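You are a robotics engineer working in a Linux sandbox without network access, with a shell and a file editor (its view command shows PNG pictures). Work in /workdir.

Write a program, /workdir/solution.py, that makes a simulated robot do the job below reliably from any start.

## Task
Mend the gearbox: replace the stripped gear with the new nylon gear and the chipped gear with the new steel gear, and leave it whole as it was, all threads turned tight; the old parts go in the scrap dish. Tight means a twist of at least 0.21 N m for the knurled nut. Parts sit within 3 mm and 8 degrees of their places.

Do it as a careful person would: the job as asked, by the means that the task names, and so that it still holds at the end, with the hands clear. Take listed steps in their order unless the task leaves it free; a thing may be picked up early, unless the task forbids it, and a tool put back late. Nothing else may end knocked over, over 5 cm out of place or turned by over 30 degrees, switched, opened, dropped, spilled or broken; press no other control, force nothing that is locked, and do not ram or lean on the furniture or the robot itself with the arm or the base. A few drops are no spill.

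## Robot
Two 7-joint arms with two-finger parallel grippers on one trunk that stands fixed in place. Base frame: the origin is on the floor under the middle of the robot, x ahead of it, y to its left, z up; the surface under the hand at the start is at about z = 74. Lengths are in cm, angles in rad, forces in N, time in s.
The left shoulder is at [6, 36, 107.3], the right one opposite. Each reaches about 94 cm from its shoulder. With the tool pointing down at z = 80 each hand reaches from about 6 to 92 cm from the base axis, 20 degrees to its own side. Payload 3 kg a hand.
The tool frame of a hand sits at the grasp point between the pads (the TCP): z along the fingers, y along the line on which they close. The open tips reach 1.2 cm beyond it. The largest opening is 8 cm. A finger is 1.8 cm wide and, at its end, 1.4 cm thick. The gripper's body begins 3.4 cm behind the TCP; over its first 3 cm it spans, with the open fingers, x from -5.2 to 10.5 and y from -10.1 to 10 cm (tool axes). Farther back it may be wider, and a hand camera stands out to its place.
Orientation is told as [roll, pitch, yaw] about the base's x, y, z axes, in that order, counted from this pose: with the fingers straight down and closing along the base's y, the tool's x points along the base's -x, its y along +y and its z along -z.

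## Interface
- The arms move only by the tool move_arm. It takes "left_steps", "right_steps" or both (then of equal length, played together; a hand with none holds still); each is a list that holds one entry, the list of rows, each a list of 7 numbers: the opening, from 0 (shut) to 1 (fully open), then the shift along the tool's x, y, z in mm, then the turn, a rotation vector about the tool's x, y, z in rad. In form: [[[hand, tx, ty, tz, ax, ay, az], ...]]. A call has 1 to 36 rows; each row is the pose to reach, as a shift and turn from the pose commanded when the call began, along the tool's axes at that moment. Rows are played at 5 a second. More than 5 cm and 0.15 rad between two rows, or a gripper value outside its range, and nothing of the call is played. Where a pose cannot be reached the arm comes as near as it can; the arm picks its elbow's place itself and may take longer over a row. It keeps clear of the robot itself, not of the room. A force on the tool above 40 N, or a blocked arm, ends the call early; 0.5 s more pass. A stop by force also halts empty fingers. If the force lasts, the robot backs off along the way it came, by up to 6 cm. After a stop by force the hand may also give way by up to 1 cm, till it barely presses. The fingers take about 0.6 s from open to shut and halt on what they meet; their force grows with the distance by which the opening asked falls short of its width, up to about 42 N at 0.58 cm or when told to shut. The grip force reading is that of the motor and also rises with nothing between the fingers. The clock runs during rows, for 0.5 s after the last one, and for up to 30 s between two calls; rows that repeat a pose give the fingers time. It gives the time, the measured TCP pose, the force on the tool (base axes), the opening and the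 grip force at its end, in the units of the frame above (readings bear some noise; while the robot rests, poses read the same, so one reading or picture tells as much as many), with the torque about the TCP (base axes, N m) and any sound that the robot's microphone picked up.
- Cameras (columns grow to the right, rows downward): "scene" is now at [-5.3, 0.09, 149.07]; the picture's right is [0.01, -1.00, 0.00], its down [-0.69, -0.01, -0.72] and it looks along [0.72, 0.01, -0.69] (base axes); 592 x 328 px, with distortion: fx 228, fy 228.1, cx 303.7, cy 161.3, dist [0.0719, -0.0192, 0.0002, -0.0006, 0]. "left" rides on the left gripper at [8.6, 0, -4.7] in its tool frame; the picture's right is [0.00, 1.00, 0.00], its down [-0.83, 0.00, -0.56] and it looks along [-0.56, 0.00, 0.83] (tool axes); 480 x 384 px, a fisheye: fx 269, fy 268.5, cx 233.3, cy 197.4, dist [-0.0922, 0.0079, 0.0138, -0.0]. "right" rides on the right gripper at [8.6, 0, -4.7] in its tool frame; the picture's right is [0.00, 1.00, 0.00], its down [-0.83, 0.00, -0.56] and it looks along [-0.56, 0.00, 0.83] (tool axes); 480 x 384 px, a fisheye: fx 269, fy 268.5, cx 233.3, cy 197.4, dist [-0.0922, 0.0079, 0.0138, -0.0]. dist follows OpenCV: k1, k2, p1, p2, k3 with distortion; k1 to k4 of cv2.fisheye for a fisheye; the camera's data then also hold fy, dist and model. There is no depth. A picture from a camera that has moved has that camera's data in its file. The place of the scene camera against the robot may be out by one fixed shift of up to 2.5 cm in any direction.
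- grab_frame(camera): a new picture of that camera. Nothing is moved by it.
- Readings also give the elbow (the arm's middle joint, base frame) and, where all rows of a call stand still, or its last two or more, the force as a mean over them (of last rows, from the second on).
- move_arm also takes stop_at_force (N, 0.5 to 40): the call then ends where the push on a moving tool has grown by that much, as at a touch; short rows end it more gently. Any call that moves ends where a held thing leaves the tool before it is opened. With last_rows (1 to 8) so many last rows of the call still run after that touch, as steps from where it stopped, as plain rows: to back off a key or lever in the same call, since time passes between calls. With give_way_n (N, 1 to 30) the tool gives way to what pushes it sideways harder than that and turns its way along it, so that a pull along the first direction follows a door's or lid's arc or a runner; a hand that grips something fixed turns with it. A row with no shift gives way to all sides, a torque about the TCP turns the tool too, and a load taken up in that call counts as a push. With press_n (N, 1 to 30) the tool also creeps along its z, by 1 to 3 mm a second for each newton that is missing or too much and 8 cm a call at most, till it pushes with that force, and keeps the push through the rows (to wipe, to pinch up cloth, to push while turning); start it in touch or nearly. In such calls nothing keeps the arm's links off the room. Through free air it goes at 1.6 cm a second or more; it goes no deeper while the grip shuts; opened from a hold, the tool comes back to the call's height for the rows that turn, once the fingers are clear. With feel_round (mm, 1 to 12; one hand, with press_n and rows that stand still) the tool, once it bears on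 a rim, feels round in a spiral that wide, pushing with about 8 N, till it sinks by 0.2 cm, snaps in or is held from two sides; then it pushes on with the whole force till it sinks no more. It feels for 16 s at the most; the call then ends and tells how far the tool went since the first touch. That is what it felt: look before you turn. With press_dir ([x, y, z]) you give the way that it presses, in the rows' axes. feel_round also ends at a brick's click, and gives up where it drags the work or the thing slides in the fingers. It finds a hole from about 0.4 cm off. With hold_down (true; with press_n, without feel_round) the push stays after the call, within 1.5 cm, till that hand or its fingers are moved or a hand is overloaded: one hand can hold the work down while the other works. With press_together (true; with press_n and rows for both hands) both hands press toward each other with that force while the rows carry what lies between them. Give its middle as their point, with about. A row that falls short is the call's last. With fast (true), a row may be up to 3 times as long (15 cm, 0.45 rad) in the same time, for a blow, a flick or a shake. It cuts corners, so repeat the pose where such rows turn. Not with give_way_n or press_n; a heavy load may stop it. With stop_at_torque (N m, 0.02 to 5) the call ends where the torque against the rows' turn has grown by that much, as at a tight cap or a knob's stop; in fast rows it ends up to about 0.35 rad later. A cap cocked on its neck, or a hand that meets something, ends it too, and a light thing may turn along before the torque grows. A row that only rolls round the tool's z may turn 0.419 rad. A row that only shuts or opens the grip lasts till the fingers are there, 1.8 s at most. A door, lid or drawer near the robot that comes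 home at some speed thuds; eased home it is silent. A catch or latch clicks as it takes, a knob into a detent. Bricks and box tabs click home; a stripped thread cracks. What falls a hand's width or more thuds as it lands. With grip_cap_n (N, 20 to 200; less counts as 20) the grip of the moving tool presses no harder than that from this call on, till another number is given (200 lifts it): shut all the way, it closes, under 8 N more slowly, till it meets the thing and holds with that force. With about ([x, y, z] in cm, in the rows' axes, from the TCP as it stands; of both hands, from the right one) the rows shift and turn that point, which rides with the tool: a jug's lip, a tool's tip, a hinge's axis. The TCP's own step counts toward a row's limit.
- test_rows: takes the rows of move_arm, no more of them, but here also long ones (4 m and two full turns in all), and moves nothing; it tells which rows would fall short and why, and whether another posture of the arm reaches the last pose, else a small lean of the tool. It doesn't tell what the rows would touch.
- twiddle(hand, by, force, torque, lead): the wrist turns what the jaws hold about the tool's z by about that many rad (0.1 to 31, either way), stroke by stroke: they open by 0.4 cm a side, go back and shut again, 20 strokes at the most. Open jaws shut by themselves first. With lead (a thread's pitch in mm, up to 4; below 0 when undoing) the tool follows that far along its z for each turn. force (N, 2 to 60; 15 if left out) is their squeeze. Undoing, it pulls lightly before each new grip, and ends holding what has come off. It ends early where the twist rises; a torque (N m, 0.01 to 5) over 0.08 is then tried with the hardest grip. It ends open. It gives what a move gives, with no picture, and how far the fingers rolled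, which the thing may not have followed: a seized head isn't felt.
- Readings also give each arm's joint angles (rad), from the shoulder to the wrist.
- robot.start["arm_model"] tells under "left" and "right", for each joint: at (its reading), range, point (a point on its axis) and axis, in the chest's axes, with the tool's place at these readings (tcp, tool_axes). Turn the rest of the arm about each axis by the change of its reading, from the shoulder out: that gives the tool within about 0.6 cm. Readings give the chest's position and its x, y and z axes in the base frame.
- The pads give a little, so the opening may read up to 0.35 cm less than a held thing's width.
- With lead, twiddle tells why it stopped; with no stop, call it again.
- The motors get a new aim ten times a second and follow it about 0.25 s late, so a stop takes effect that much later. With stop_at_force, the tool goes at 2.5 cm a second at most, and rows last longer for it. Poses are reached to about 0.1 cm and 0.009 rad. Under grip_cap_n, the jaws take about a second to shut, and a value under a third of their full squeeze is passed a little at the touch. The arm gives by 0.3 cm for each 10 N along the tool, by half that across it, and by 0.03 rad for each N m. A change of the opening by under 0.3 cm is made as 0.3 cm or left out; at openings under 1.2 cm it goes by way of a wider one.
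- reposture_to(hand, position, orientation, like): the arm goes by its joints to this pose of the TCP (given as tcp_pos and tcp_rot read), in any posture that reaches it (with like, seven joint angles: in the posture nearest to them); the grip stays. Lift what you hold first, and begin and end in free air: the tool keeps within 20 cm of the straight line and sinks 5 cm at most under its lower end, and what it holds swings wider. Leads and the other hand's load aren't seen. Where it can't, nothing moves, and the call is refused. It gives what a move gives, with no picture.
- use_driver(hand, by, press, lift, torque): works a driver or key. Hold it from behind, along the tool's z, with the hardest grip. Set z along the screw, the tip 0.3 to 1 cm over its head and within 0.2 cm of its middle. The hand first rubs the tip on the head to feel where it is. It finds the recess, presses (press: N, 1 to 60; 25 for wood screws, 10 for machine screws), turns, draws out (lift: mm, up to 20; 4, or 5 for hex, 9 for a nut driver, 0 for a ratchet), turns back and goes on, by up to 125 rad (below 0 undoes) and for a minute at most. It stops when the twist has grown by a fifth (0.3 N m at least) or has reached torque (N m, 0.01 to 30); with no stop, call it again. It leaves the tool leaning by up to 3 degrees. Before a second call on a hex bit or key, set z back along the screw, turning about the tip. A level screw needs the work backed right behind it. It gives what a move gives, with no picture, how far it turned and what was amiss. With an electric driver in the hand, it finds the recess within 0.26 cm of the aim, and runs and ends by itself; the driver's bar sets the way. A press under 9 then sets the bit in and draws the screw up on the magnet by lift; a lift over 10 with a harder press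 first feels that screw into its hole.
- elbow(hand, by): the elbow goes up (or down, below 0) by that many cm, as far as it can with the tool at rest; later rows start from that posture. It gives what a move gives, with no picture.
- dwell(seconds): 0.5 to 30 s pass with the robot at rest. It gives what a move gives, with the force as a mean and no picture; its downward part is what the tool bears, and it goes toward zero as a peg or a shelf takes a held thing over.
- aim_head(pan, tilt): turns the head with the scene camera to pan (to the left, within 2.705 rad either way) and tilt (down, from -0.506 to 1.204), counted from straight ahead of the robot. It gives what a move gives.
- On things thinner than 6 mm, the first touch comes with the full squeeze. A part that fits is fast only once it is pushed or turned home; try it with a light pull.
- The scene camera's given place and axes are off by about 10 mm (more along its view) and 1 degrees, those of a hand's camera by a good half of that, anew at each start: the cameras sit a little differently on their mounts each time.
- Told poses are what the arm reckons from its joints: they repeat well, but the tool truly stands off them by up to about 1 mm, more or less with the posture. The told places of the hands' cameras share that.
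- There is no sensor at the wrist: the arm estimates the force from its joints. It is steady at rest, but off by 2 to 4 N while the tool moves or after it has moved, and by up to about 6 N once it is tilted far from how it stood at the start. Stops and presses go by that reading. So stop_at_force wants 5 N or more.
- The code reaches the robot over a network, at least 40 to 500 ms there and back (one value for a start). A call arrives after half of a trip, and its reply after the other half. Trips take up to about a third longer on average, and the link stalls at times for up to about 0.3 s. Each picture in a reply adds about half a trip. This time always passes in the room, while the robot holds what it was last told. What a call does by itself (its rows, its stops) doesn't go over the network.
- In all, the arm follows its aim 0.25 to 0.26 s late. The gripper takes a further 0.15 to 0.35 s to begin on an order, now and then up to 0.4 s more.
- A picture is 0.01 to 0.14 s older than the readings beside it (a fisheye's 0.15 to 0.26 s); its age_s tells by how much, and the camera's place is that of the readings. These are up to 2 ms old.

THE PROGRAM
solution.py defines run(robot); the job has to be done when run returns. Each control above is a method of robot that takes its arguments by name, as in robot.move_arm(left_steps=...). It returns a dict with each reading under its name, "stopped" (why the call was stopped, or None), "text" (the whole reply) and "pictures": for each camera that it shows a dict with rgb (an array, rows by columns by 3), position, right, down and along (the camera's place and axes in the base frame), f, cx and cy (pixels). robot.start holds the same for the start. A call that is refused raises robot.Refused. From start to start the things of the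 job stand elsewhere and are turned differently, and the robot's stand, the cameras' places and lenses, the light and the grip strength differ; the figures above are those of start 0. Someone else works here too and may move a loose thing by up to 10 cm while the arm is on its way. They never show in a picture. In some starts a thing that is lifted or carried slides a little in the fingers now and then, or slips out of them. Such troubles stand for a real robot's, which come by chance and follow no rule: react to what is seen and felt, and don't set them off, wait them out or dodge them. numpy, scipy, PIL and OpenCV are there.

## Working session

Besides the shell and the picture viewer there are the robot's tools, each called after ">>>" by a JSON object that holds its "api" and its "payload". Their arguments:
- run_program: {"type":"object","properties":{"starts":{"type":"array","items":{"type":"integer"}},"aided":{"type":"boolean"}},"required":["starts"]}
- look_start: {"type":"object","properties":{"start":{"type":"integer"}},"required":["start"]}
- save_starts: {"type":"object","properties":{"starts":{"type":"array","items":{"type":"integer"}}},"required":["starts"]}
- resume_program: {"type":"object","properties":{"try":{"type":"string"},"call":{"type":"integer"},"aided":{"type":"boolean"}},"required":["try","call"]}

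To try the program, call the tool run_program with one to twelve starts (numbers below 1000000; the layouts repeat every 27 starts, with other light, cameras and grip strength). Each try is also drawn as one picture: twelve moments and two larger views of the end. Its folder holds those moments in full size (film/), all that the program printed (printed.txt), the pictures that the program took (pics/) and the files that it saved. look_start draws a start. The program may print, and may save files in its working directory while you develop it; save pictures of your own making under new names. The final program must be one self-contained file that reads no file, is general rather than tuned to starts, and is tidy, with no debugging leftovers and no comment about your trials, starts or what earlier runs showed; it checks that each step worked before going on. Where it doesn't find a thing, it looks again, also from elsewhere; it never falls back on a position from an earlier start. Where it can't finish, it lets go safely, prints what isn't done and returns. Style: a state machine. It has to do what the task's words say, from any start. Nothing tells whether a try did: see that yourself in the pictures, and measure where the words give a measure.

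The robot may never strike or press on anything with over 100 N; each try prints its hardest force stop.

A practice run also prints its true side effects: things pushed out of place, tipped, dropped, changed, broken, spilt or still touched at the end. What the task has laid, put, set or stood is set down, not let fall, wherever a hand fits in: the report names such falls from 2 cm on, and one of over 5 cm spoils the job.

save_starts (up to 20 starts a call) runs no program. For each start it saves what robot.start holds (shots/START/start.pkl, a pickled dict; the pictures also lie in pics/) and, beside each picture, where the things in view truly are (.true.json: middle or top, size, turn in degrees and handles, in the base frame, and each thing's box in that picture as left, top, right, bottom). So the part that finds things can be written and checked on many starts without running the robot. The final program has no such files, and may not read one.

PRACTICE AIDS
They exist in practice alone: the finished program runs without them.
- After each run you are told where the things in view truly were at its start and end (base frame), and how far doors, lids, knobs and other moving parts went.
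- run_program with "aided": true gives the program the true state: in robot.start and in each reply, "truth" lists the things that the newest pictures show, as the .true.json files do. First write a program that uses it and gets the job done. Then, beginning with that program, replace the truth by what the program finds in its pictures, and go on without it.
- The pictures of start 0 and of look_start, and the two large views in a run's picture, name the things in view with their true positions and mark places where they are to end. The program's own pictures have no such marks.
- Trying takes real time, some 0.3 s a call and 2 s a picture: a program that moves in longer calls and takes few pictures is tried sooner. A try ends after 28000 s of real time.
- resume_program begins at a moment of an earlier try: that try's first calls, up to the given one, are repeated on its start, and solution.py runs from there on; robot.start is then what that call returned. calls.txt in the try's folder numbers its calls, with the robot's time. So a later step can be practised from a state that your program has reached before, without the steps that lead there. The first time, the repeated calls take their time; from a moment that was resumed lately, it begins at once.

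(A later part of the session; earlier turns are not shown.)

```bash
cd /workdir && sed -n 400,750p src/p5_job.py; cat src/devtail.py; cat e11.py e11a.py
```

```text
        self.close_in(hand, part, before)
        self.close_in(hand, part, grip.pose)
        hand.grip(part, grip.width)
        hand.take(part)
        if hand.probe(raised(hand.pose, above[2] - hand.pose[2]), force=20) > 0.8:
            raise Setback(f"the {part.name} is stuck")
        hand.follow([upright(*hand.pose[:3], hand.pose[5])])
        above = self.lean_over(hand, self.choose_leaning_spot(hand, grip.lean))
        hand.let_go()
        hand.follow([above, upright(*above[:3], above[5])])

    def leaning_room(self, pose):
        """A pose raised so far that the hand is free to lean there."""
        skins = self.scene.skins()
        return raised(pose, skins[apart(skins, pose) < 13.0, 2].max(initial=pose[2]) + LEANING_HEIGHT - pose[2])

    def lean_over(self, hand, pose):
        """Go above a leaning pose and lean there; gives the pose reached."""
        above = self.leaning_room(pose)
        self.travel(hand, upright(*above[:3], above[5]))
        hand.straighten_elbow()
        hand.settle(above)
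        return above

    def can_lean(self, hand, pose):
        above = self.leaning_room(pose)
        return hand.reaches([upright(*above[:3], above[5]), above, raised(pose, -1.0)])

    def choose_grip(self, hand, part):
        """The grip on a fallen part that has room and turns it farthest towards upright."""
        scene = self.scene
        own, others = to_base(part.pose, skin_of(part.shape)), scene.skins(but=[part])
        bearing = hand.bearing(part.pose)
        grips = grips_on(part)
        for grip in grips:
            grip.pose[5] = bearing + wrap(grip.pose[5] - bearing)

        def cost(grip):
            lean = tilt_of(grip.pose)
            return (grip.tilt + 0.1 * abs(grip.pose[5] - bearing) + 0.3 * lean + 3.0 * max(0.0, lean + BACK_LEAN)
                    + 0.5 * abs(grip.pose[3]) + 0.2 * grip.pose[2] + 0.5 * max(0.0, 3.0 - scene.leeway(grip.pose)))

        def has_room(grip, margin):
            blocks = BODY_PIECES + finger_blocks(grip.width + 0.7) + finger_blocks(grip.width + FINGER_ROOM + 0.3)
            return (min(to_base(grip.pose, hull_of(block))[:, 2].min() for block in blocks) > TABLE + 0.15
                    and not fouls(blocks, grip.pose, own, 0.25) and not fouls(blocks, grip.pose, others, margin))

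        grips = sorted((grip for grip in grips if abs(grip.pose[5] - bearing) < WRIST_LIMIT), key=cost)
        for margin, grip in product((0.5, 0.1), grips):
            if has_room(grip, margin) and self.can_lean(hand, grip.pose):
                return grip
        raise Setback(f"can't get a grip on the {part.name} as it lies")

    def choose_leaning_spot(self, hand, lean):
        """Where to set the load down leaning: on the hand's own side, with the elbow swung away from walls."""
        x, y = np.moveaxis(self.scene.grid, -1, 0)
        spot = self.free_spot(hand.load, [hand], room=16.0, within=(x > 45.0) & (abs(hand.sign * y - 16.0) < 16.0))
        spot[2] = TABLE + LEANING_HOLD
        blocks, skins = [BODY] + finger_blocks(hand.gap + FINGER_ROOM), self.scene.skins()
        bearing = hand.bearing(spot)
        self.travel(hand, self.leaning_room(upright(*spot[:3], bearing - hand.sign * 0.8)))

        def cost(pose):
            regrasp = np.r_[pose[:4], BACK_LEAN, pose[5]]
            return (abs(abs(pose[5] - bearing) - 1.2) + 100.0 * fouls(blocks, pose, skins, 2.0)
                    + 10.0 * fouls(blocks, regrasp, skins, 1.0))

        poses = [np.array([*spot[:3], 0.0, lean, bearing - hand.sign * turn])
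                 for turn in np.linspace(0.0, WRIST_LIMIT, 12)]
        return next((pose for pose in sorted(poses, key=cost) if self.can_lean(hand, pose)),
                    upright(*spot[:3], bearing))

    def fetch(self, part, base):
        """Pick a part up and give the hand that holds it, or pass it on over the table and give None."""
        scene = self.scene
        goal = base.pose if base else part.pose
        hand = part.base if isinstance(part.base, Hand) else None
        if hand is None:
            able = [hand for hand in self.hands if self.serves(hand, part.pose) and self.serves(hand, goal)]
            hand = self.use(min(able or self.hands, key=lambda hand: max(
                hand.stretch(part.pose), hand.stretch(goal) * bool(able))))
            if able and base is scene.case:
                self.look_at(hand, base)
            self.pick(hand, part)
        if base is None or self.serves(hand, goal, slack=1.5):
            return hand
        self.set_down(hand, self.free_spot(part, self.hands, goal), None)
        return None


# ---------------------------------------------------------------- the job

STROKE = 2.9
LEAD = 0.03  # cm for each rad: a little more than the thread's, to keep the nut on it
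THREAD_STROKES = 13
MOST_STROKES = 20
TURNING_HOLD = 2.05  # the TCP's height over the nut's seat: the pads cover the nut all along its thread
STOP_TORQUE = 0.33
TIGHT_TORQUE = 0.26
SEAT_TOLERANCE = 0.45
MOST_RESCUES = 7
MOST_SETBACKS = 6


class State(Enum):
    SURVEY = auto()
    REMOVE_NUT = auto()
    REMOVE_COVER = auto()
    SCRAP_CHIPPED_GEAR = auto()
    SCRAP_STRIPPED_GEAR = auto()
    FIT_NYLON_GEAR = auto()
    FIT_STEEL_GEAR = auto()
    FIT_COVER = auto()
    START_NUT = auto()
    TIGHTEN_NUT = auto()
    CHECK_SCRAP = auto()
    DONE = auto()


class Job:
    """The state machine. Each state's method does its step, checks it and gives the next state."""

    def __init__(self, robot):
        self.scene = Scene()
        self.handler = Handler(robot, self.scene)

    def run(self):
        state, setbacks = State.SURVEY, Counter()
        while state is not State.DONE and setbacks[state] < MOST_SETBACKS:
            try:
                self.recover()
                state = getattr(self, state.name.lower())()
            except Setback as setback:
                print(f"{state.name}: {setback}")
                setbacks[state] += 1
        self.finish()
        if state is State.DONE:
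            print("The gearbox is mended.")
        else:
            print("Not done:", ", ".join(step.name for step in State if state.value <= step.value < State.DONE.value))

    def recover(self):
        """After a setback, free the fingers, find what has gone astray and stand it up."""
        scene, handler = self.scene, self.handler
        for hand in handler.hands:
            if hand.load and hand.load.astray:
                hand.let_go()
            elif not hand.load and not hand.opening:
                hand.back_off()
        for part in scene.parts:
            for _ in range(MOST_RESCUES):
                if part.astray:
                    handler.find_astray(part)
                    scrapped = part.base is scene.dish and part in (scene.chipped, scene.stripped)
                    standing = tilt_of(part.pose) < UPRIGHT_TILT and part.pose[2] < TABLE + 1.0
                    part.astray = not (part.base is scene.case or scrapped or standing)
                if not part.astray:
                    break
                handler.rescue(part)
            else:
                raise Setback(f"the {part.name} won't stand")

    def finish(self):
        """Set down whatever is held and take the hands clear."""
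        for hand in sorted(self.handler.hands, key=lambda hand: hand.pose[2]):
            for attempt in range(4):
                try:
                    if hand.load and attempt < 2:
                        self.park(hand)
                    elif hand.load:
                        hand.let_go()
                    elif not hand.opening:
                        hand.back_off()
                    self.handler.go_home(hand)
                    break
                except Setback as setback:
                    print(f"clearing up: {setback}")

    def park(self, hand):
        self.handler.set_down(hand, self.handler.free_spot(hand.load, [hand]), None)

    def survey(self):
        scene = self.scene
        self.handler.survey([scene.case, scene.dish, scene.steel, scene.nylon])
        return State.REMOVE_NUT

    def wind_round_nut(self, hand, yaw):
        """Open the fingers that are round the nut and wind the wrist to a yaw."""
        nut = self.scene.nut
        hand.set_opening(nut.width + FINGER_ROOM)
        hand.roll_to(yaw)
        hand.settle(upright(*nut.pose[:2], TABLE + nut.seat[2] + TURNING_HOLD, yaw))

    def grip_nut(self, hand, yaw):
        self.wind_round_nut(hand, yaw)
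        hand.grip(self.scene.nut, self.scene.nut.width)

    def turn_nut(self, hand, yaw, **options):
        """Turn the gripped nut, following its thread. Tells why it was stopped, or None."""
        angle = yaw - hand.pose[5]
        return hand.play(steps_between(hand.pose, hand.pose + upright(0, 0, LEAD * angle, angle)), **options)

    def twist_readings(self, hand):
        """The torque after each of some small tightening steps."""
        readings = []
        for _ in range(16):
            self.turn_nut(hand, hand.pose[5] - 0.06)
            readings.append(hand.twist)
        return readings

    def twist_on_nut(self, hand):
        """The twist that the nut takes, against the readings of the same steps with open fingers.

        Single readings scatter, and on a tight nut the twist drops each time the pads slip
        over a knurl, so the upper quartile is taken.
        """
        yaw = hand.bearing(self.scene.nut.pose) + 0.5
        self.wind_round_nut(hand, yaw)
        idle = np.median(self.twist_readings(hand))
        self.grip_nut(hand, yaw)
        return np.percentile(self.twist_readings(hand), 75) - idle

    def remove_nut(self):
        scene, nut = self.scene, self.scene.nut
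        if nut.base is scene.case:
            hand = self.handler.use(self.handler.nearest_hand(nut.pose))
            self.handler.reach_for(hand, nut)
            bearing = hand.bearing(nut.pose)
            for _ in range(MOST_STROKES):
                self.grip_nut(hand, bearing - STROKE / 2)
                self.turn_nut(hand, bearing + STROKE / 2)
                height = hand.pose[2]
                if hand.probe(raised(hand.pose, 0.7), force=8) < 0.35:
                    break
            else:
                raise Setback("the nut doesn't come off")
            nut.place = raised(nut.seat, nut.rest + hand.pose[2] - height)
            self.handler.lift(hand, nut)
        if isinstance(nut.base, Hand):
            self.park(nut.base)
        return State.REMOVE_COVER

    def remove_cover(self):
        cover = self.scene.cover
        if cover.base is not None:
            self.park(self.handler.fetch(cover, None))
        return State.SCRAP_CHIPPED_GEAR

    def scrap(self, gear):
        handler, dish = self.handler, self.scene.dish
        while gear.base is not dish:
            hand = handler.fetch(gear, dish)
            if hand:
                handler.look_at(hand, dish, height=14.0)
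                handler.set_down(hand, handler.dish_spot(hand, gear), dish)
                if not self.scene.track(dish, handler.view(hand, dish, 14.0)) or not self.lies_in_dish(hand, gear):
                    raise Setback(f"the {gear.name} isn't in the dish")

    def lies_in_dish(self, hand, gear):
        """Check by looking that a gear is where it was put."""
        gear.astray = not self.scene.spot(gear, [self.handler.view(hand, gear, LOOK_HEIGHT)], gear.pose, 10.0)
        return not gear.astray and gear.base is self.scene.dish

    def scrap_chipped_gear(self):
        self.scrap(self.scene.chipped)
        return State.SCRAP_STRIPPED_GEAR

    def scrap_stripped_gear(self):
        self.scrap(self.scene.stripped)
        return State.FIT_NYLON_GEAR

    def fit(self, part):
        case = self.scene.case
        while part.base is not case or part.place[2] > part.seat[2] + part.rest + SEAT_TOLERANCE:
            hand = self.handler.fetch(part, case)
            if hand:
                proud = self.handler.thread_on(hand)
                if abs(proud) > SEAT_TOLERANCE:
                    self.handler.draw_off(hand)
                    self.park(hand)
                    part.astray = True
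                    raise Setback(f"the {part.name} stopped {proud:+.1f} cm off its seat")
                hand.release(case, compose(case.pose, raised(part.seat, part.rest)))
                if not self.sits(hand, part, part.rest + 0.3):
                    part.astray = True
                    raise Setback(f"the {part.name} isn't seen on its seat")

    def sits(self, hand, part, highest):
        """Check by looking that a part is on its pin, no higher than that above its seat."""
        for turn in (0.0, 0.8, -0.8):
            picture = self.handler.look_at(hand, self.scene.case, hand.bearing(self.scene.case.pose) + turn)
            rise = self.scene.rise_on_pin(part, picture, part.rest + 1.0)
            if rise is not None and rise < highest:
                return True
        return False

    def fit_nylon_gear(self):
        self.fit(self.scene.nylon)
        return State.FIT_STEEL_GEAR

    def fit_steel_gear(self):
        self.fit(self.scene.steel)
        return State.FIT_COVER

    def fit_cover(self):
        self.fit(self.scene.cover)
        return State.START_NUT

    def start_nut(self):
        self.fit(self.scene.nut)
        return State.TIGHTEN_NUT

    def tighten_nut(self):
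        nut = self.scene.nut
        if nut.base is not self.scene.case:
            return State.START_NUT
        hand = self.handler.use(self.handler.nearest_hand(nut.pose))
        self.handler.reach_for(hand, nut)
        bearing = hand.bearing(nut.pose)
        for stroke in range(MOST_STROKES):
            self.grip_nut(hand, bearing + STROKE / 2)
            stopped = self.turn_nut(hand, bearing - STROKE / 2, stop_at_torque=STOP_TORQUE)
            twist = self.twist_on_nut(hand) if stopped or stroke >= THREAD_STROKES else 0.0
            if twist > TIGHT_TORQUE:
                break
        else:
            raise Setback("the nut doesn't get tight")
        hand.back_off()
        nut.place = nut.seat
        if not self.sits(hand, nut, 0.17):
            raise Setback("the nut isn't down on the cover")
        print(f"The nut has taken a twist of {twist:.2f} N m.")
        return State.CHECK_SCRAP

    def check_scrap(self):
        scene, handler = self.scene, self.handler
        hand = handler.use(handler.nearest_hand(scene.dish.pose))
        handler.look_at(hand, scene.dish)
        for gear in (scene.chipped, scene.stripped):
            if not self.lies_in_dish(hand, gear):
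                self.recover()
                self.scrap(gear)
        return State.DONE


def run(robot):
    Job(robot).run()


# ======== development hooks (not part of the final program)
import pickle as _pk, time as _time, functools as _ft, traceback as _tb
np.set_printoptions(precision=2, suppress=True, linewidth=200)
_LOG = open('log.txt', 'w', buffering=1)
_S = dict(n=0, depth=0, truth={}, clock=0, pic=0)
_NAMES = {'gear case': 'gear case', 'cover': 'gearbox cover'}
def _log(*a): print('  ' * _S['depth'], *a, file=_LOG)
def _true(thing):
    t = _S['truth'].get(_NAMES.get(thing.name, thing.name))
    if not t or 'centre' not in t: return None
    y = np.radians(t['yaw']); R = np.array([[np.cos(y), -np.sin(y)], [np.sin(y), np.cos(y)]]); c = np.array(t['centre'][:2])
    if thing.name == 'gear case': c = c - R @ [-7.653, 0.79]
    if thing.name == 'cover': c = c - R @ [-1.9, 0.3]
    return np.r_[c, t['foot_top_z'][0], np.radians(t['tilt']), 0, y]
def _cmp(thing):
    if thing.place is None: return f'{thing.name} missing'
    q = thing.pose; t = _true(thing); s = f'{thing.name} on {getattr(thing.base, "name", getattr(thing.base, "side", None))} {q}'
    if t is not None:
        s += f' ERR {q[:3] - t[:3]} tilt {t[3]:.2f}' + ('' if is_round(thing.shape) else f' yaw {wrap(q[5] - t[5]):.3f}')
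    return s
class _Proxy:
    def __init__(s, r): s._r = r; s.start = r.start; s.Refused = r.Refused
    def __getattr__(s, name):
        def f(**kw):
            try: res = getattr(s._r, name)(**kw)
            except s._r.Refused as e: _log('REFUSED', name, e); raise
            _S['n'] += 1; _S['clock'] = res.get('clock', _S['clock'])
            for t in res.get('truth') or []: _S['truth'][t['name']] = t
            if name == 'grab_frame': _S['last'] = res; return res
            if name == 'dwell': return res
            h = kw.get('hand') or ('left' if 'left_steps' in kw else 'right')
            extra = '|'.join(l for l in res['text'].split('\n') if not l.startswith(('left_', 'right_', 'left j', 'right j', 'stops so', 'chest', 'head', 'clock')))
            opts = {k: (len(v[0]) if k.endswith('steps') else v) for k, v in kw.items() if k != 'hand'}
            if h + '_tcp_pos' in res:
                _log(f"#{_S['n']} {res['clock']}", name[:4], opts, res[h + '_tcp_pos'], res[h + '_tcp_rot'], 'F', res[h + '_ft_force'], 'Tz', res[h + '_ft_torque'][2], 'g', res[h + '_finger_gap'], res[h + '_finger_force'], 'E', [round(x) for x in res[h + '_elbow']], extra[:330])
            else: _log(name, extra[:300])
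            return res
        return f
def _wrap(cls, name, show=True):
    orig = getattr(cls, name)
    @_ft.wraps(orig)
    def f(self, *a, **k):
        args = [getattr(x, 'name', getattr(x, 'side', x)) for x in a if not isinstance(x, (Picture, list))]
        if show: _log('>', name, *args); _S['depth'] += 1
        try: out = orig(self, *a, **k)
        finally: _S['depth'] -= show
        things = [x for x in a if isinstance(x, Thing)] or [x.load for x in a if isinstance(x, Hand) and x.load and name == 'measure_grip']
        if name in ('spot', 'track', 'calibrate_on', 'measure_grip'):
            pics = [x for x in a if isinstance(x, Picture)] or next((x for x in a if isinstance(x, list)), [])
            for t in things:
                _log('=', name, out, _cmp(t), 'sup', [round(support(t.shape, t.pose, p), 2) for p in pics if t.place is not None], t.place if name == 'measure_grip' else a[0].camera.mount * [1, 1, 1, 100, 100, 100] if name == 'calibrate_on' else '')
        elif out is not None and not isinstance(out, Picture): _log('=', name, getattr(out, 'side', out))
        if name in ('find_astray', 'lift'): _log('  is', _cmp(things[0]), a[0].sighting_error if name == 'lift' else '')
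        return out
    setattr(cls, name, f)
for _n in ('spot', 'track', 'rise_on_pin'): _wrap(Scene, _n, False)
_wrap(Job, 'twist_on_nut', False); _wrap(Job, 'twist_readings', False); _wrap(Scene, 'sightings', False)
for _n in ('measure_grip', 'choose_yaw', 'free_spot', 'dish_spot'): _wrap(Handler, _n, False)
for _n in ('survey', 'look_at', 'look_round', 'calibrate_on', 'pick', 'reach_for', 'lift', 'set_down', 'thread_on', 'find_astray', 'examine', 'rescue', 'choose_grip'):
    if hasattr(Handler, _n): _wrap(Handler, _n)
for _s in State:
    if hasattr(Job, _s.name.lower()): _wrap(Job, _s.name.lower())
_fl = fit_lying
def fit_lying(*a):
    out = _fl(*a); _log('= fit_lying', round(out[0], 2), out[1], len(a[2]), 'seeds'); return out
_pic = Hand.picture
def _picture(self):
    p = _pic(self); _S['pic'] += 1
    d = dict(p.lens); d.update(tool=p.tool, gap=self.gap, mount=self.camera.mount, tint=self.camera.table_tint, truth=_S['last'].get('truth'), load=self.load and (self.load.name, self.load.place))
    _pk.dump(d, open(f"v{_S['pic']:03d}.pkl", 'wb')); _log(f"#{_S['n']} picture v{_S['pic']:03d}", self.side)
    return p
Hand.picture = _picture
_init = Setback.__init__
def _setback(self, msg): _log('SETBACK', msg); Exception.__init__(self, msg)
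Setback.__init__ = _setback
def _hooked(_run):
    def run(robot):
        try: _run(_Proxy(robot))
        except Exception:
            _log(_tb.format_exc()); raise
    return run

# practice: parts are let fall on purpose while carried over and near the case
_run0 = run
def run(robot):
    job = Job(robot); sc = job.scene
    rng = np.random.default_rng(int(robot.start['left_tcp_pos'][0] * 100) + SEED)
    plan = {}
    play = Hand.play
    travel = Handler.travel
    state = dict(travel=False)
    def trav(self, hand, aim):
        state['travel'] = True
        try: return travel(self, hand, aim)
        finally: state['travel'] = False
    def dropping(self, poses, **options):
        part = self.load
        if part and state['travel'] and not part.astray and not options:
            key = (part.name, sc.nylon.base is sc.case and part in (sc.nut, sc.cover))
            if key not in plan: plan[key] = rng.uniform(*RANGE) if rng.random() < CHANCE else None
            d = plan[key]
            if d is not None:
                seat = compose(sc.case.pose, part.seat)
                path = [self.pose] + list(poses); r = [apart(p, seat) for p in path]
                for i in range(len(poses)):
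                    if (r[i] - d) * (r[i + 1] - d) < 0:
                        plan[key] = None
                        at = path[i] + (path[i + 1] - path[i]) * (d - r[i]) / (r[i + 1] - r[i])
                        play(self, list(poses[:i]) + [at, at])
                        _log('DROP', part.name, 'at', to_local(sc.case.pose, part.pose[:3]))
                        self.load = None; self.set_opening(self.gap + 1.2); self.robot.dwell(seconds=1.5)
                        self.play([raised(self.pose, 1.0)] * 2)
                        self.load = part; self.set_opening(0.0)
                        self.load = None; part.rest_on(None, upright(*self.pose[:2], TABLE, 0)); part.astray = True
                        raise Setback('dropped, but still something in the fingers')
        return play(self, poses, **options)
    Hand.play = dropping; Handler.travel = trav
    job.run()
SEED=0; RANGE=(1.0, 7.0); CHANCE=0.5
```

```bash
cd /workdir && cat dev.py t22.py t23.py lg3.sh sm.sh lg.sh; ls runs | tail -30
```

```text
import sys; sys.path.insert(0,'/workdir/src')
from p2_vision import *
import pickle,glob,os,time
np.set_printoptions(precision=3,suppress=True,linewidth=190)
def load(f,cam):
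    p=pickle.load(open(f,'rb'))
    tool=p['tool'] if 'tool' in p else np.r_[p['tcp'],Rotation.from_matrix(p['R']@FINGERS_DOWN).as_euler('xyz')]
    if cam is None:
        cam=Camera(); cam.mount=p['mount']; cam.table_tint=p['tint']
    return Picture(p,cam,tool,p['gap'])
def draw(v,shape,q,sc=2,pad=25,crop=True):
    im=v.lens['rgb'][:,:,::-1]*(0.6+0.4*v.valid[...,None]); im=cv2.resize(im.astype(np.uint8),None,fx=sc,fy=sc,interpolation=cv2.INTER_CUBIC)
    e=visible_edges(shape,q,v); U=(e.pixels+.5)*sc-.5
    for x in U: cv2.circle(im,(int(round(x[0])),int(round(x[1]))),1,(0,255,0),-1)
    if crop and len(U):
        a=np.maximum(U.min(0)-pad,0).astype(int); b=(U.max(0)+pad).astype(int); im=im[a[1]:b[1],a[0]:b[0]]
    return np.ascontiguousarray(im[::-1,::-1])
def tile(ims,n,out='/tmp/c.png'):
    H=max(i.shape[0] for i in ims);W=max(i.shape[1] for i in ims)
    ims=[cv2.copyMakeBorder(np.ascontiguousarray(i),0,H-i.shape[0],0,W-i.shape[1],0) for i in ims]
    while len(ims)%n: ims.append(ims[0]*0)
    cv2.imwrite(out,np.vstack([np.hstack(ims[i:i+n]) for i in range(0,len(ims),n)]))
def casepose(t):
    y=np.radians(t['yaw']); c=np.array(t['centre'][:2]); R=np.array([[np.cos(y),-np.sin(y)],[np.sin(y),np.cos(y)]])
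    return upright(*(c-R@[-7.653,0.79]),74,y)
def tr(f,name):
    p=pickle.load(open(f,'rb'))
    return {t['name']:t for t in p['truth']}.get(name)
"""edge score of fit_lying on stored examine triples"""
from dev import *
from t17 import triples
from multiprocessing import Pool
SH={'knurled nut':(NUT,'gold'),'nylon gear':(CLUSTER,'grey'),'stripped gear':(CLUSTER,'gold'),'steel gear':(WHEEL,'grey'),'chipped gear':(WHEEL,'grey')}
def one(t):
    run,name,pt,ks,old,c,tilt,cal=t
    vs=[load(f'{run}/v{k:03d}.pkl',None) for k in ks]; vs=vs[::-1]
    shape,col=SH[name]; shape=all_round(shape)
    s,q=fit_lying(shape,col,[np.array(pt)],vs,math.pi)
    m=to_base(q,[0,0,height_of(shape)/2]); ov=np.mean([overlap(shape,col,q,v) for v in vs])
    d=np.linalg.norm(np.array(c[:2])-pt[:2]) if c else 99
    return f"{run[5:]} {name} {ks[0]} seed off {d:.1f} edge {s:.2f} ov {ov:.2f} tilt {np.degrees(q[3]):.0f}/{tilt} err {(m-c).round(1) if c else None} {cal}"
if __name__=='__main__':
    cv2.setNumThreads(1)
    T=[t for r in sorted(glob.glob('runs/03[0-6]_*')) if os.path.exists(r+'/log.txt') for t in triples(r)]
    seen=set(); U=[]
    for t in T:
        key=(t[0],t[1],round(t[2][0]/3),round(t[2][1]/3),t[6])
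        if key not in seen: seen.add(key); U.append(t)
    with Pool(2) as p:
        for l in p.imap(one,U): print(l,flush=True)
"""offline scene from a run's pictures"""
from dev import *
from p5_job import *
NAMES={'cover':'gearbox cover'}
def scene_of(run):
    sc=Scene(); cams={}
    vs=[load(f'runs/{run}/v{k:03d}.pkl',None) for k in (1,2,3,4)]
    for t in (sc.case,sc.dish,sc.steel,sc.nylon): assert sc.spot(t,vs,WORK_CENTRE,WORK_RADIUS)
    for v in vs: sc.map_table(v)
    return sc
def set_truth(sc,f):
    T={}
    k=int(f[-7:-4])
    for j in range(1,k+1):
        for t in pickle.load(open(f[:-7]+f'{j:03d}.pkl','rb'))['truth'] or []: T[t['name']]=t
    sc.case.rest_on(None,casepose(T['gear case']))
    for th in sc.things[1:]:
        t=T.get(NAMES.get(th.name,th.name))
        if not t: continue
        y=np.radians(t['yaw']); q=upright(*t['centre'][:2],t['foot_top_z'][0],y)
        if th is sc.cover: q=compose(q,upright(1.9,-0.3,0))
        on=isinstance(th,Part) and apart(q,compose(sc.case.pose,th.seat))<0.5
        th.rest_on(sc.case if on else None,q)
    return T
if __name__=='__main__':
    run='034_start26'; sc=scene_of(run)
    for k in [18,28,29,39,40,41,42,43,44,45,46,47,48]:
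        f=f'runs/{run}/v{k:03d}.pkl'; T=set_truth(sc,f); v=load(f,None)
        print(k,v.tool[[0,1,2,5]].round(1),T['chipped gear']['centre'],[p[:2] for p in sc.sightings(sc.chipped,v,np.array([65,5.2]),50)],[p[:2] for p in sc.sightings(sc.stripped,v,np.array([65,5.2]),50)])
    im=np.dstack([sc.bare*255,(sc.room_from_walls(sc.grid)<1)*255,sc.covered*120]).astype(np.uint8)[::-1,::-1]
    tile([cv2.resize(im,None,fx=3,fy=3,interpolation=0),load(f'runs/{run}/v018.pkl',None).lens['rgb'][::-1,::-1,::-1]],2)
#!/bin/bash
# recovery digest
grep "DROP\|SETBACK\|= fit_lying\|  is \|= choose_grip\|> examine\|> rescue\|Traceback\|= twist_on\|force'.*row\|REFUSED" runs/$1/log.txt | awk '/DROP|slipped/{f=1} /> (remove|scrap|fit|start)_/{f=0} f' | grep -v "#[0-9]" | sed "s/ \+/ /g; s/np.float64//g; s/array//g; s/\[ /[/g" | cut -c1-${2:-170}
#!/bin/bash
# summary of runs
for r in "$@"; do r=${r#runs/}; echo "== $r"; grep "SETBACK\|Traceback\|REFUSED" runs/$r/log.txt | cut -c1-200; 
echo -n " twists: "; grep "= twist" runs/$r/log.txt | awk '{printf ($2=="twist"?"%.2f ":"=> %.2f | "), $3}' | cut -c1-400; echo; echo -n " rise: "; grep "rise_on_pin" runs/$r/log.txt | awk '{printf "%.2f ", $3}'; echo -n " grip "; grep -o "g 2\.[89][0-9]* [0-9.]*" runs/$r/log.txt | awk '{s+=$3;n++} END{print s/n}'; python3 t14.py $r | sed 's/, \[78.6, 83.8\]//g'; done
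#!/bin/bash
# compact log: lg.sh RUN [from-state-regex] [width]
grep -v "move {'[a-z_]*': [0-9]*} \|choose_yaw\|^ *dwell" runs/$1/log.txt | awk -v p="${2:-survey}" '$0~p{f=1} f' | sed "s/stopped in row \([0-9]*\) ([a-z]* hand): /r\1:/; s/the force on the tool changed by as much as was asked.*/force/; s/'[a-z]*_steps': //; s/stop_at_//; s/ \+/ /g; s/; the commanded.*//" | cut -c1-${3:-220}
034_start6
034_start8
035_start1
035_start10
035_start11
035_start12
035_start13
035_start14
035_start16
035_start2
035_start3
035_start5
035_start7
035_start9
036_start12
037_start100
037_start101
037_start102
037_start103
037_start104
037_start105
038_start100
038_start105
039_start105
040_start1
040_start10
040_start16
040_start21
040_start3
040_start9
```

```bash
cd /workdir && for s in 1 3 21 16; do echo "=== $s"; grep -n "DROP\|SETBACK\|= fit_lying\|  is \|> examine\|> rescue\|rise_on_pin\|> find_astray" runs/040_start$s/log.txt | sed "s/ \+/ /g; s/np.float64//g; s/array//g; s/\[ /[/g" | cut -c1-170 | head -60; done
```

```text
=== 1
128: is knurled nut on right [65.58 -13.02 86.73 0. 0. -1.97] ERR [0.08 -0.02 -0.17] tilt 0.00 0.15000000000000147
156: is cover on right [65.61 -13.02 85.56 -0. -0. -1.98] ERR [0.12 -0.09 -0.04] tilt 0.00 yaw -0.010 -0.04999999999999871
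160: DROP cover at [4.26 -3.33 12.71]
164: SETBACK the cover slipped out of the fingers
167: > find_astray cover
177: > examine cover [59. -17. 74. 0. 0. 0.] 5.0
184: = fit_lying 0.67 [62.68 -15.46 78.17 0.69 0. -1.69] 17 seeds
185: > examine cover [59.98 -15.13 81.5 ] 0.0
192: = fit_lying 0.65 [63.08 -15.25 78.54 0.79 0. -1.62] 4 seeds
195: is cover on None [63.08 -15.25 78.54 0.77 0.21 -1.83] ERR [2.09 -0.12 4.64] tilt 0.79 yaw 0.140 
196: > rescue cover
218: > find_astray cover
228: > examine cover [46. -26. 74. 0. 0. 0.] 5.0
235: = fit_lying 0.67 [44.36 -26.84 73.92 0.15 0. 2.11] 5 seeds
236: > examine cover [44.9 -26.51 78.18] 0.0
243: = fit_lying 0.68 [45. -26.46 73.83 0.01 0. 2.06] 1 seeds
247: is cover on None [44.98 -26.4 74. 0. 0. -0.39] ERR [0.04 -0.01 0. ] tilt 0.00 yaw -0.004 
266: is chipped gear on right [65.51 -13.15 85.56 -0. -0. -1.99] ERR [0.01 -0.05 -0.04] tilt 0.00 -0.04999999999999871
305: is stripped gear on right [67.27 -9.04 80.92 0. 0. -1.98] ERR [-0.03 -0.14 0.02] tilt 0.00 0.05000000000000138
308: DROP stripped gear at [-0.22 1.92 12.61]
312: SETBACK the stripped gear slipped out of the fingers
315: > find_astray stripped gear
318: = rise_on_pin -0.15
319: is stripped gear on gear case [67.26 -9. 76.85 0. 0. -1.98] ERR [-0.44 8.4 0.55] tilt 1.38 
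333: SETBACK the fingers missed the stripped gear
336: > find_astray stripped gear
346: > examine stripped gear [71. -20. 74. 0. 0. 0.] 0.0
353: = fit_lying 0.3 [69.35 -17.64 75.87 0.99 0. -1.35] 1 seeds
355: > examine stripped gear [67.24 -9.03 76.85 0. 0. -1.98] 9.0
362: = fit_lying 0.54 [66.15 -16.59 78.8 1.39 0. 0.99] 42 seeds
386: SETBACK can't find the stripped gear
387: > find_astray stripped gear
397: > examine stripped gear [71. -20. 74. 0. 0. 0.] 0.0
404: = fit_lying 0.34 [69.23 -17.7 76.12 1.03 0. -1.27] 1 seeds
406: > examine stripped gear [67.24 -9.03 76.85 0. 0. -1.98] 9.0
413: = fit_lying 0.54 [66.13 -16.52 78.96 1.38 0. 1. ] 42 seeds
437: > examine stripped gear [76. -17. 74. 0. 0. 0.] 0.0
444: = fit_lying 0.07 [74.02 -17.14 77.4 1.63 0. -1.51] 1 seeds
446: SETBACK can't find the stripped gear
447: > find_astray stripped gear
457: > examine stripped gear [71. -20. 74. 0. 0. 0.] 0.0
464: = fit_lying 0.33 [68.28 -18.74 77.44 1.29 0. -3.09] 1 seeds
466: > examine stripped gear [67.24 -9.03 76.85 0. 0. -1.98] 9.0
473: = fit_lying 0.47 [65.86 -16.18 79.52 1.53 0. 0.96] 42 seeds
498: > examine stripped gear [76. -16. 74. 0. 0. 0.] 0.0
505: = fit_lying 0.03 [77.34 -17.45 76.43 0.51 0. -2.76] 1 seeds
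507: SETBACK can't find the stripped gear
508: > find_astray stripped gear
511: = rise_on_pin -0.09999999999999999
512: is stripped gear on gear case [67.24 -9.03 76.9 0. 0. -1.98] ERR [-0.46 8.37 0.6 ] tilt 1.38 
526: SETBACK the fingers missed the stripped gear
=== 3
128: is knurled nut on left [71.71 5.96 86.68 -0. -0. -2.22] ERR [0.01 0.06 -0.02] tilt 0.02 0.05000000000000138
156: is cover on left [71.72 5.85 85.6 0. -0. -2.23] ERR [0.03 0.06 0. ] tilt 0.00 yaw 0.006 0.10000000000000142
183: is chipped gear on left [71.77 6. 85.59 0. -0. -2.23] ERR [0.07 0. -0.01] tilt 0.00 -0.04999999999999871
188: DROP chipped gear at [4.38 -3.29 12.6 ]
192: SETBACK the chipped gear slipped out of the fingers
195: > find_astray chipped gear
205: > examine chipped gear [66. 1. 74. 0. 0. 0.] 0.0
212: = fit_lying 0.49 [66.85 3.44 78.92 0.44 0. -2.72] 4 seeds
214: > examine chipped gear [66.45 4.44 74. 0. 0. -2.42] 9.0
221: = fit_lying 0.71 [66.42 4.46 78.52 0.01 0. -2.63] 37 seeds
222: > examine chipped gear [66.42 4.46 78.92] 0.0
229: = fit_lying 0.69 [66.42 4.5 78.61 0.02 0. -1.89] 3 seeds
232: is chipped gear on None [66.42 4.5 78.61 0.02 0. -1.89] ERR [0.02 0. 0.01] tilt 0.00 
233: > rescue chipped gear
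256: > find_astray chipped gear
266: > examine chipped gear [46. 1. 74. 0. 0. 0.] 0.0
273: = fit_lying 0.74 [46.2 0.98 73.96 0.02 0. -1.88] 1 seeds
275: is chipped gear on None [46.2 0.98 74. 0. 0. -1.88] ERR [0.1 -0.02 0. ] tilt 0.00 
306: is chipped gear on right [46.15 0.93 75.44 -0. 0. -1.88] ERR [-0.05 0.03 0.04] tilt 0.00 -0.1499999999999988
346: is stripped gear on left [74.39 9.42 80.94 -0. 0. -2.23] ERR [-0.01 0.02 -0.06] tilt 0.00 1.3322676295501878e-15
351: DROP stripped gear at [-1.71 -1.63 12.6 ]
355: SETBACK the stripped gear slipped out of the fingers
358: > find_astray stripped gear
369: > examine stripped gear [71.47 8.28 74. 0. 0. -2.32] 9.0
376: = fit_lying 0.5 [73.15 7.2 78.81 1.48 0. -3.03] 41 seeds
399: SETBACK can't find the stripped gear
400: > find_astray stripped gear
405: = rise_on_pin -0.15
406: is stripped gear on gear case [74.41 9.48 76.85 0. 0. -2.23] ERR [1.41 0.48 0.55] tilt 1.57 
419: SETBACK something is in the way at the stripped gear
420: > find_astray stripped gear
425: = rise_on_pin -0.15
426: is stripped gear on gear case [74.39 9.45 76.85 0. 0. -2.23] ERR [1.39 0.45 0.55] tilt 1.57 
439: SETBACK something is in the way at the stripped gear
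440: > find_astray stripped gear
445: = rise_on_pin -0.15
446: is stripped gear on gear case [74.41 9.49 76.85 0. 0. -2.23] ERR [1.41 0.49 0.55] tilt 1.57 
459: SETBACK something is in the way at the stripped gear
460: > find_astray stripped gear
465: = rise_on_pin -0.15
466: is stripped gear on gear case [74.39 9.48 76.85 0. 0. -2.23] ERR [1.49 0.58 0.55] tilt 1.57 
480: SETBACK something is in the way at the stripped gear
=== 21
131: is knurled nut on right [64.24 -16.42 86.78 0. 0. -2.27] ERR [0.04 -0.12 2.28] tilt 0.00 0.10000000000000142
136: SETBACK the knurled nut slipped out of the fingers
139: > find_astray knurled nut
149: > examine knurled nut [60.75 -12.83 74. 0. 0. -2.96] 9.0
156: = fit_lying 0.88 [64.18 -16.36 84.56 0. 0. 2.38] 46 seeds
157: > examine knurled nut [64.18 -16.35 85.81] 0.0
164: = fit_lying 0.51 [63.99 -16.03 86.99 2.82 0. -0.77] 6 seeds
189: > examine knurled nut [105. 2. 74. 0. 0. 0.] 0.0
213: = fit_lying 0.05 [102.27 -0.12 75.23 0.57 0. -2.75] 1 seeds
215: SETBACK can't find the knurled nut
216: > find_astray knurled nut
220: = rise_on_pin 0.65
221: is knurled nut on gear case [64.27 -16.39 84.45 0. 0. -2.27] ERR [0.07 -0.09 -0.05] tilt 0.00 
242: is knurled nut on right [64.28 -16.31 86.8 -0. 0. -2.27] ERR [-0.02 0.09 0. ] tilt 0.00 -0.04999999999999871
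270: is cover on right [64.23 -16.45 85.57 -0. -0. -2.27] ERR [-0.02 -0.09 0.07] tilt 0.00 yaw 0.000 0.10000000000000142
297: is chipped gear on right [64.16 -16.35 85.56 0. 0. -2.27] ERR [-0.04 -0.05 0.06] tilt 0.00 1.3322676295501878e-15
336: is stripped gear on right [67.15 -12.97 81.01 0. 0. -2.27] ERR [-0.05 -0.07 0.01] tilt 0.00 0.05000000000000138
339: DROP stripped gear at [-1.93 1.35 12.68]
343: SETBACK the stripped gear slipped out of the fingers
346: > find_astray stripped gear
356: > examine stripped gear [66.49 -15.75 74. 0. 0. -2.32] 9.0
363: = fit_lying 0.53 [66.24 -15.31 80.19 2.23 0. 2.09] 44 seeds
388: > examine stripped gear [105. 2. 74. 0. 0. 0.] 0.0
395: = fit_lying 0.11 [104.21 0.64 76.35 0.43 0. 2.96] 1 seeds
397: > examine stripped gear [104. 16. 74. 0. 0. 0.] 0.0
404: = fit_lying 0.13 [104.17 13.91 76. 0.43 0. -2.96] 1 seeds
406: > examine stripped gear [65. -65. 74. 0. 0. 0.] 0.0
414: = fit_lying 0.48 [63.91 -64.35 75.91 1.09 0. 0.02] 1 seeds
416: > examine stripped gear [70. -65. 74. 0. 0. 0.] 0.0
423: = fit_lying 0.41 [68.07 -64.5 76.01 1.11 0. 0.02] 1 seeds
425: > examine stripped gear [59. -65. 74. 0. 0. 0.] 0.0
432: = fit_lying 0.42 [58.33 -64.62 75.08 1.28 0. 0.2 ] 1 seeds
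434: SETBACK can't find the stripped gear
435: > find_astray stripped gear
445: > examine stripped gear [66.49 -15.75 74. 0. 0. -2.32] 9.0
452: = fit_lying 0.5 [66.48 -15.33 80.07 2.29 0. 2.12] 44 seeds
477: > examine stripped gear [105. 2. 74. 0. 0. 0.] 0.0
484: = fit_lying 0.08 [104.27 1.44 76.43 0.55 0. -2.97] 1 seeds
486: > examine stripped gear [104. 16. 74. 0. 0. 0.] 0.0
493: = fit_lying 0.15 [104.96 13.95 75.68 0.42 0. -3.03] 1 seeds
495: > examine stripped gear [65. -65. 74. 0. 0. 0.] 0.0
504: = fit_lying 0.37 [64.72 -64.73 75.02 1.26 0. 0.2 ] 1 seeds
506: > examine stripped gear [70. -65. 74. 0. 0. 0.] 0.0
513: = fit_lying 0.46 [68.06 -64.5 75.91 1.09 0. 0.02] 1 seeds
515: > examine stripped gear [58. -65. 74. 0. 0. 0.] 0.0
522: = fit_lying 0.39 [58.27 -64.56 75.36 1.28 0. 0.31] 1 seeds
524: SETBACK can't find the stripped gear
525: > find_astray stripped gear
535: > examine stripped gear [66.49 -15.75 74. 0. 0. -2.32] 9.0
542: = fit_lying 0.51 [66.4 -15.3 79.79 2.23 0. 2.05] 44 seeds
567: > examine stripped gear [105. 2. 74. 0. 0. 0.] 0.0
574: = fit_lying 0.07 [104.3 1.71 76.48 0.55 0. -2.96] 1 seeds
576: > examine stripped gear [104. 16. 74. 0. 0. 0.] 0.0
583: = fit_lying 0.15 [106.38 13.69 75.17 0.42 0. -2.98] 1 seeds
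585: > examine stripped gear [66. -65. 74. 0. 0. 0.] 0.0
594: = fit_lying 0.46 [64.5 -64.39 76.05 1.08 0. 0.03] 1 seeds
596: > examine stripped gear [70. -65. 74. 0. 0. 0.] 0.0
603: = fit_lying 0.48 [68.01 -64.55 75.78 1.1 0. 0.02] 1 seeds
605: > examine stripped gear [74. -65. 74. 0. 0. 0.] 0.0
612: = fit_lying 0.42 [73.66 -64.78 74.91 1.32 0. 0.32] 1 seeds
=== 16
129: is knurled nut on left [73.31 4.17 86.71 0. 0. -1.49] ERR [0.01 -0.03 -0.09] tilt 0.00 0.05000000000000138
134: DROP knurled nut at [0.26 -3.99 12.61]
138: SETBACK the knurled nut slipped out of the fingers
141: > find_astray knurled nut
151: > examine knurled nut [68. 0. 74. 0. 0. 0.] 0.0
158: = fit_lying 0.32 [69.97 1.45 80.19 0.59 0. 2.93] 5 seeds
160: > examine knurled nut [69.38 3.58 74. 0. 0. -1.88] 9.0
167: = fit_lying 0.89 [69.46 3.68 82.06 0.04 0. -1.32] 46 seeds
168: > examine knurled nut [69.41 3.67 83.31] 0.0
175: = fit_lying 0.88 [69.44 3.65 82.01 0.03 0. -1.81] 5 seeds
178: is knurled nut on None [69.44 3.65 82.01 0.03 0. -1.81] ERR [0.04 0.05 -0.09] tilt 0.00 
179: > rescue knurled nut
200: > find_astray knurled nut
210: > examine knurled nut [46. 1. 74. 0. 0. 0.] 0.0
217: = fit_lying 0.91 [46.02 1.06 73.95 0.02 0. -2.59] 1 seeds
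219: is knurled nut on None [46.02 1.06 74. 0. 0. -2.59] ERR [0.02 -0.04 0. ] tilt 0.00 
238: is cover on left [73.35 4.2 85.61 -0. 0.01 -1.49] ERR [0.08 0.02 0.01] tilt 0.00 yaw -0.008 -0.04999999999999871
242: DROP cover at [2.83 -3.86 12.64]
246: SETBACK the cover slipped out of the fingers
249: > find_astray cover
259: > examine cover [67. 4. 74. 0. 0. 0.] 5.0
266: = fit_lying 0.65 [71.55 0.4 78.04 0.65 0. -1.11] 16 seeds
267: > examine cover [69.23 -0.75 81.47] 0.0
274: = fit_lying 0.66 [71.82 0.53 78.25 0.71 0. -1.11] 4 seeds
277: is cover on None [71.82 0.53 78.25 0.68 0.2 -1.35] ERR [1.49 0.94 4.35] tilt 0.77 yaw 0.152 
278: > rescue cover
301: > find_astray cover
311: > examine cover [56. 3. 74. 0. 0. 0.] 5.0
318: = fit_lying 0.69 [58.12 -0.75 73.88 0.02 0. 1.48] 6 seeds
319: > examine cover [58.2 -0.76 78.18] 0.0
326: = fit_lying 0.72 [58.22 -0.68 73.9 0.02 0. 0.58] 1 seeds
330: is cover on None [58.23 -0.75 74. 0. 0. 1.87] ERR [0. 0.04 0. ] tilt 0.00 yaw 0.003 
349: is chipped gear on left [73.23 4.26 85.52 0. 0. -1.49] ERR [-0.07 0.06 0.02] tilt 0.00 -0.04999999999999871
354: DROP chipped gear at [0.13 -1.89 12.65]
358: SETBACK the chipped gear slipped out of the fingers
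361: > find_astray chipped gear
371: > examine chipped gear [65. 3. 74. 0. 0. 0.] 0.0
378: = fit_lying 0.74 [64.86 3.17 76.77 2.42 0. 1.66] 3 seeds
380: is chipped gear on None [64.86 3.17 76.77 2.42 0. 1.66] ERR [-0.94 -0.03 4.47] tilt 2.41 
381: > rescue chipped gear
404: > find_astray chipped gear
414: > examine chipped gear [46. 16. 74. 0. 0. 0.] 0.0
421: = fit_lying 0.81 [44.68 16.32 76.83 2.45 0. 2.57] 1 seeds
423: is chipped gear on None [44.68 16.32 76.83 2.45 0. 2.57] ERR [-0.52 -0.68 4.93] tilt 2.41 
424: > rescue chipped gear
445: > find_astray chipped gear
455: > examine chipped gear [46. 22. 74. 0. 0. 0.] 0.0
462: = fit_lying 0.78 [46.01 21.76 73.99 0.01 0. -2.46] 1 seeds
464: is chipped gear on None [46.01 21.76 74. 0. 0. -2.46] ERR [0.01 -0.04 0. ] tilt 0.00 
498: is chipped gear on right [46.04 21.7 75.49 0. 0. 0. ] ERR [0.04 0. -0.01] tilt 0.00 1.3322676295501878e-15
540: is stripped gear on left [73.03 8.63 81.01 -0. 0. -1.49] ERR [0.03 -0.07 0.01] tilt 0.00 -0.09999999999999876
567: is stripped gear on right [36.04 -0.95 75.53 0. 0. -1.82] ERR [0.04 -0.05 0.03] tilt 0.00 -0.04999999999999871
611: is nylon gear on left [58.79 15.44 75.5 -0. 0. -0. ] ERR [-0.01 0.04 0. ] tilt 0.00 1.3322676295501878e-15
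616: DROP nylon gear at [-3.48 -3.89 12.51]
620: SETBACK the nylon gear slipped out of the fingers
623: > find_astray nylon gear
634: > examine nylon gear [69.25 7.32 74. 0. 0. -0.13] 9.0
641: = fit_lying 0.73 [69.77 6.87 78.09 0.58 0. 1.67] 36 seeds
642: > examine nylon gear [70.15 6.91 78.68] 0.0
649: = fit_lying 0.57 [69.93 7.06 78.05 0.83 0. 1.65] 3 seeds
```

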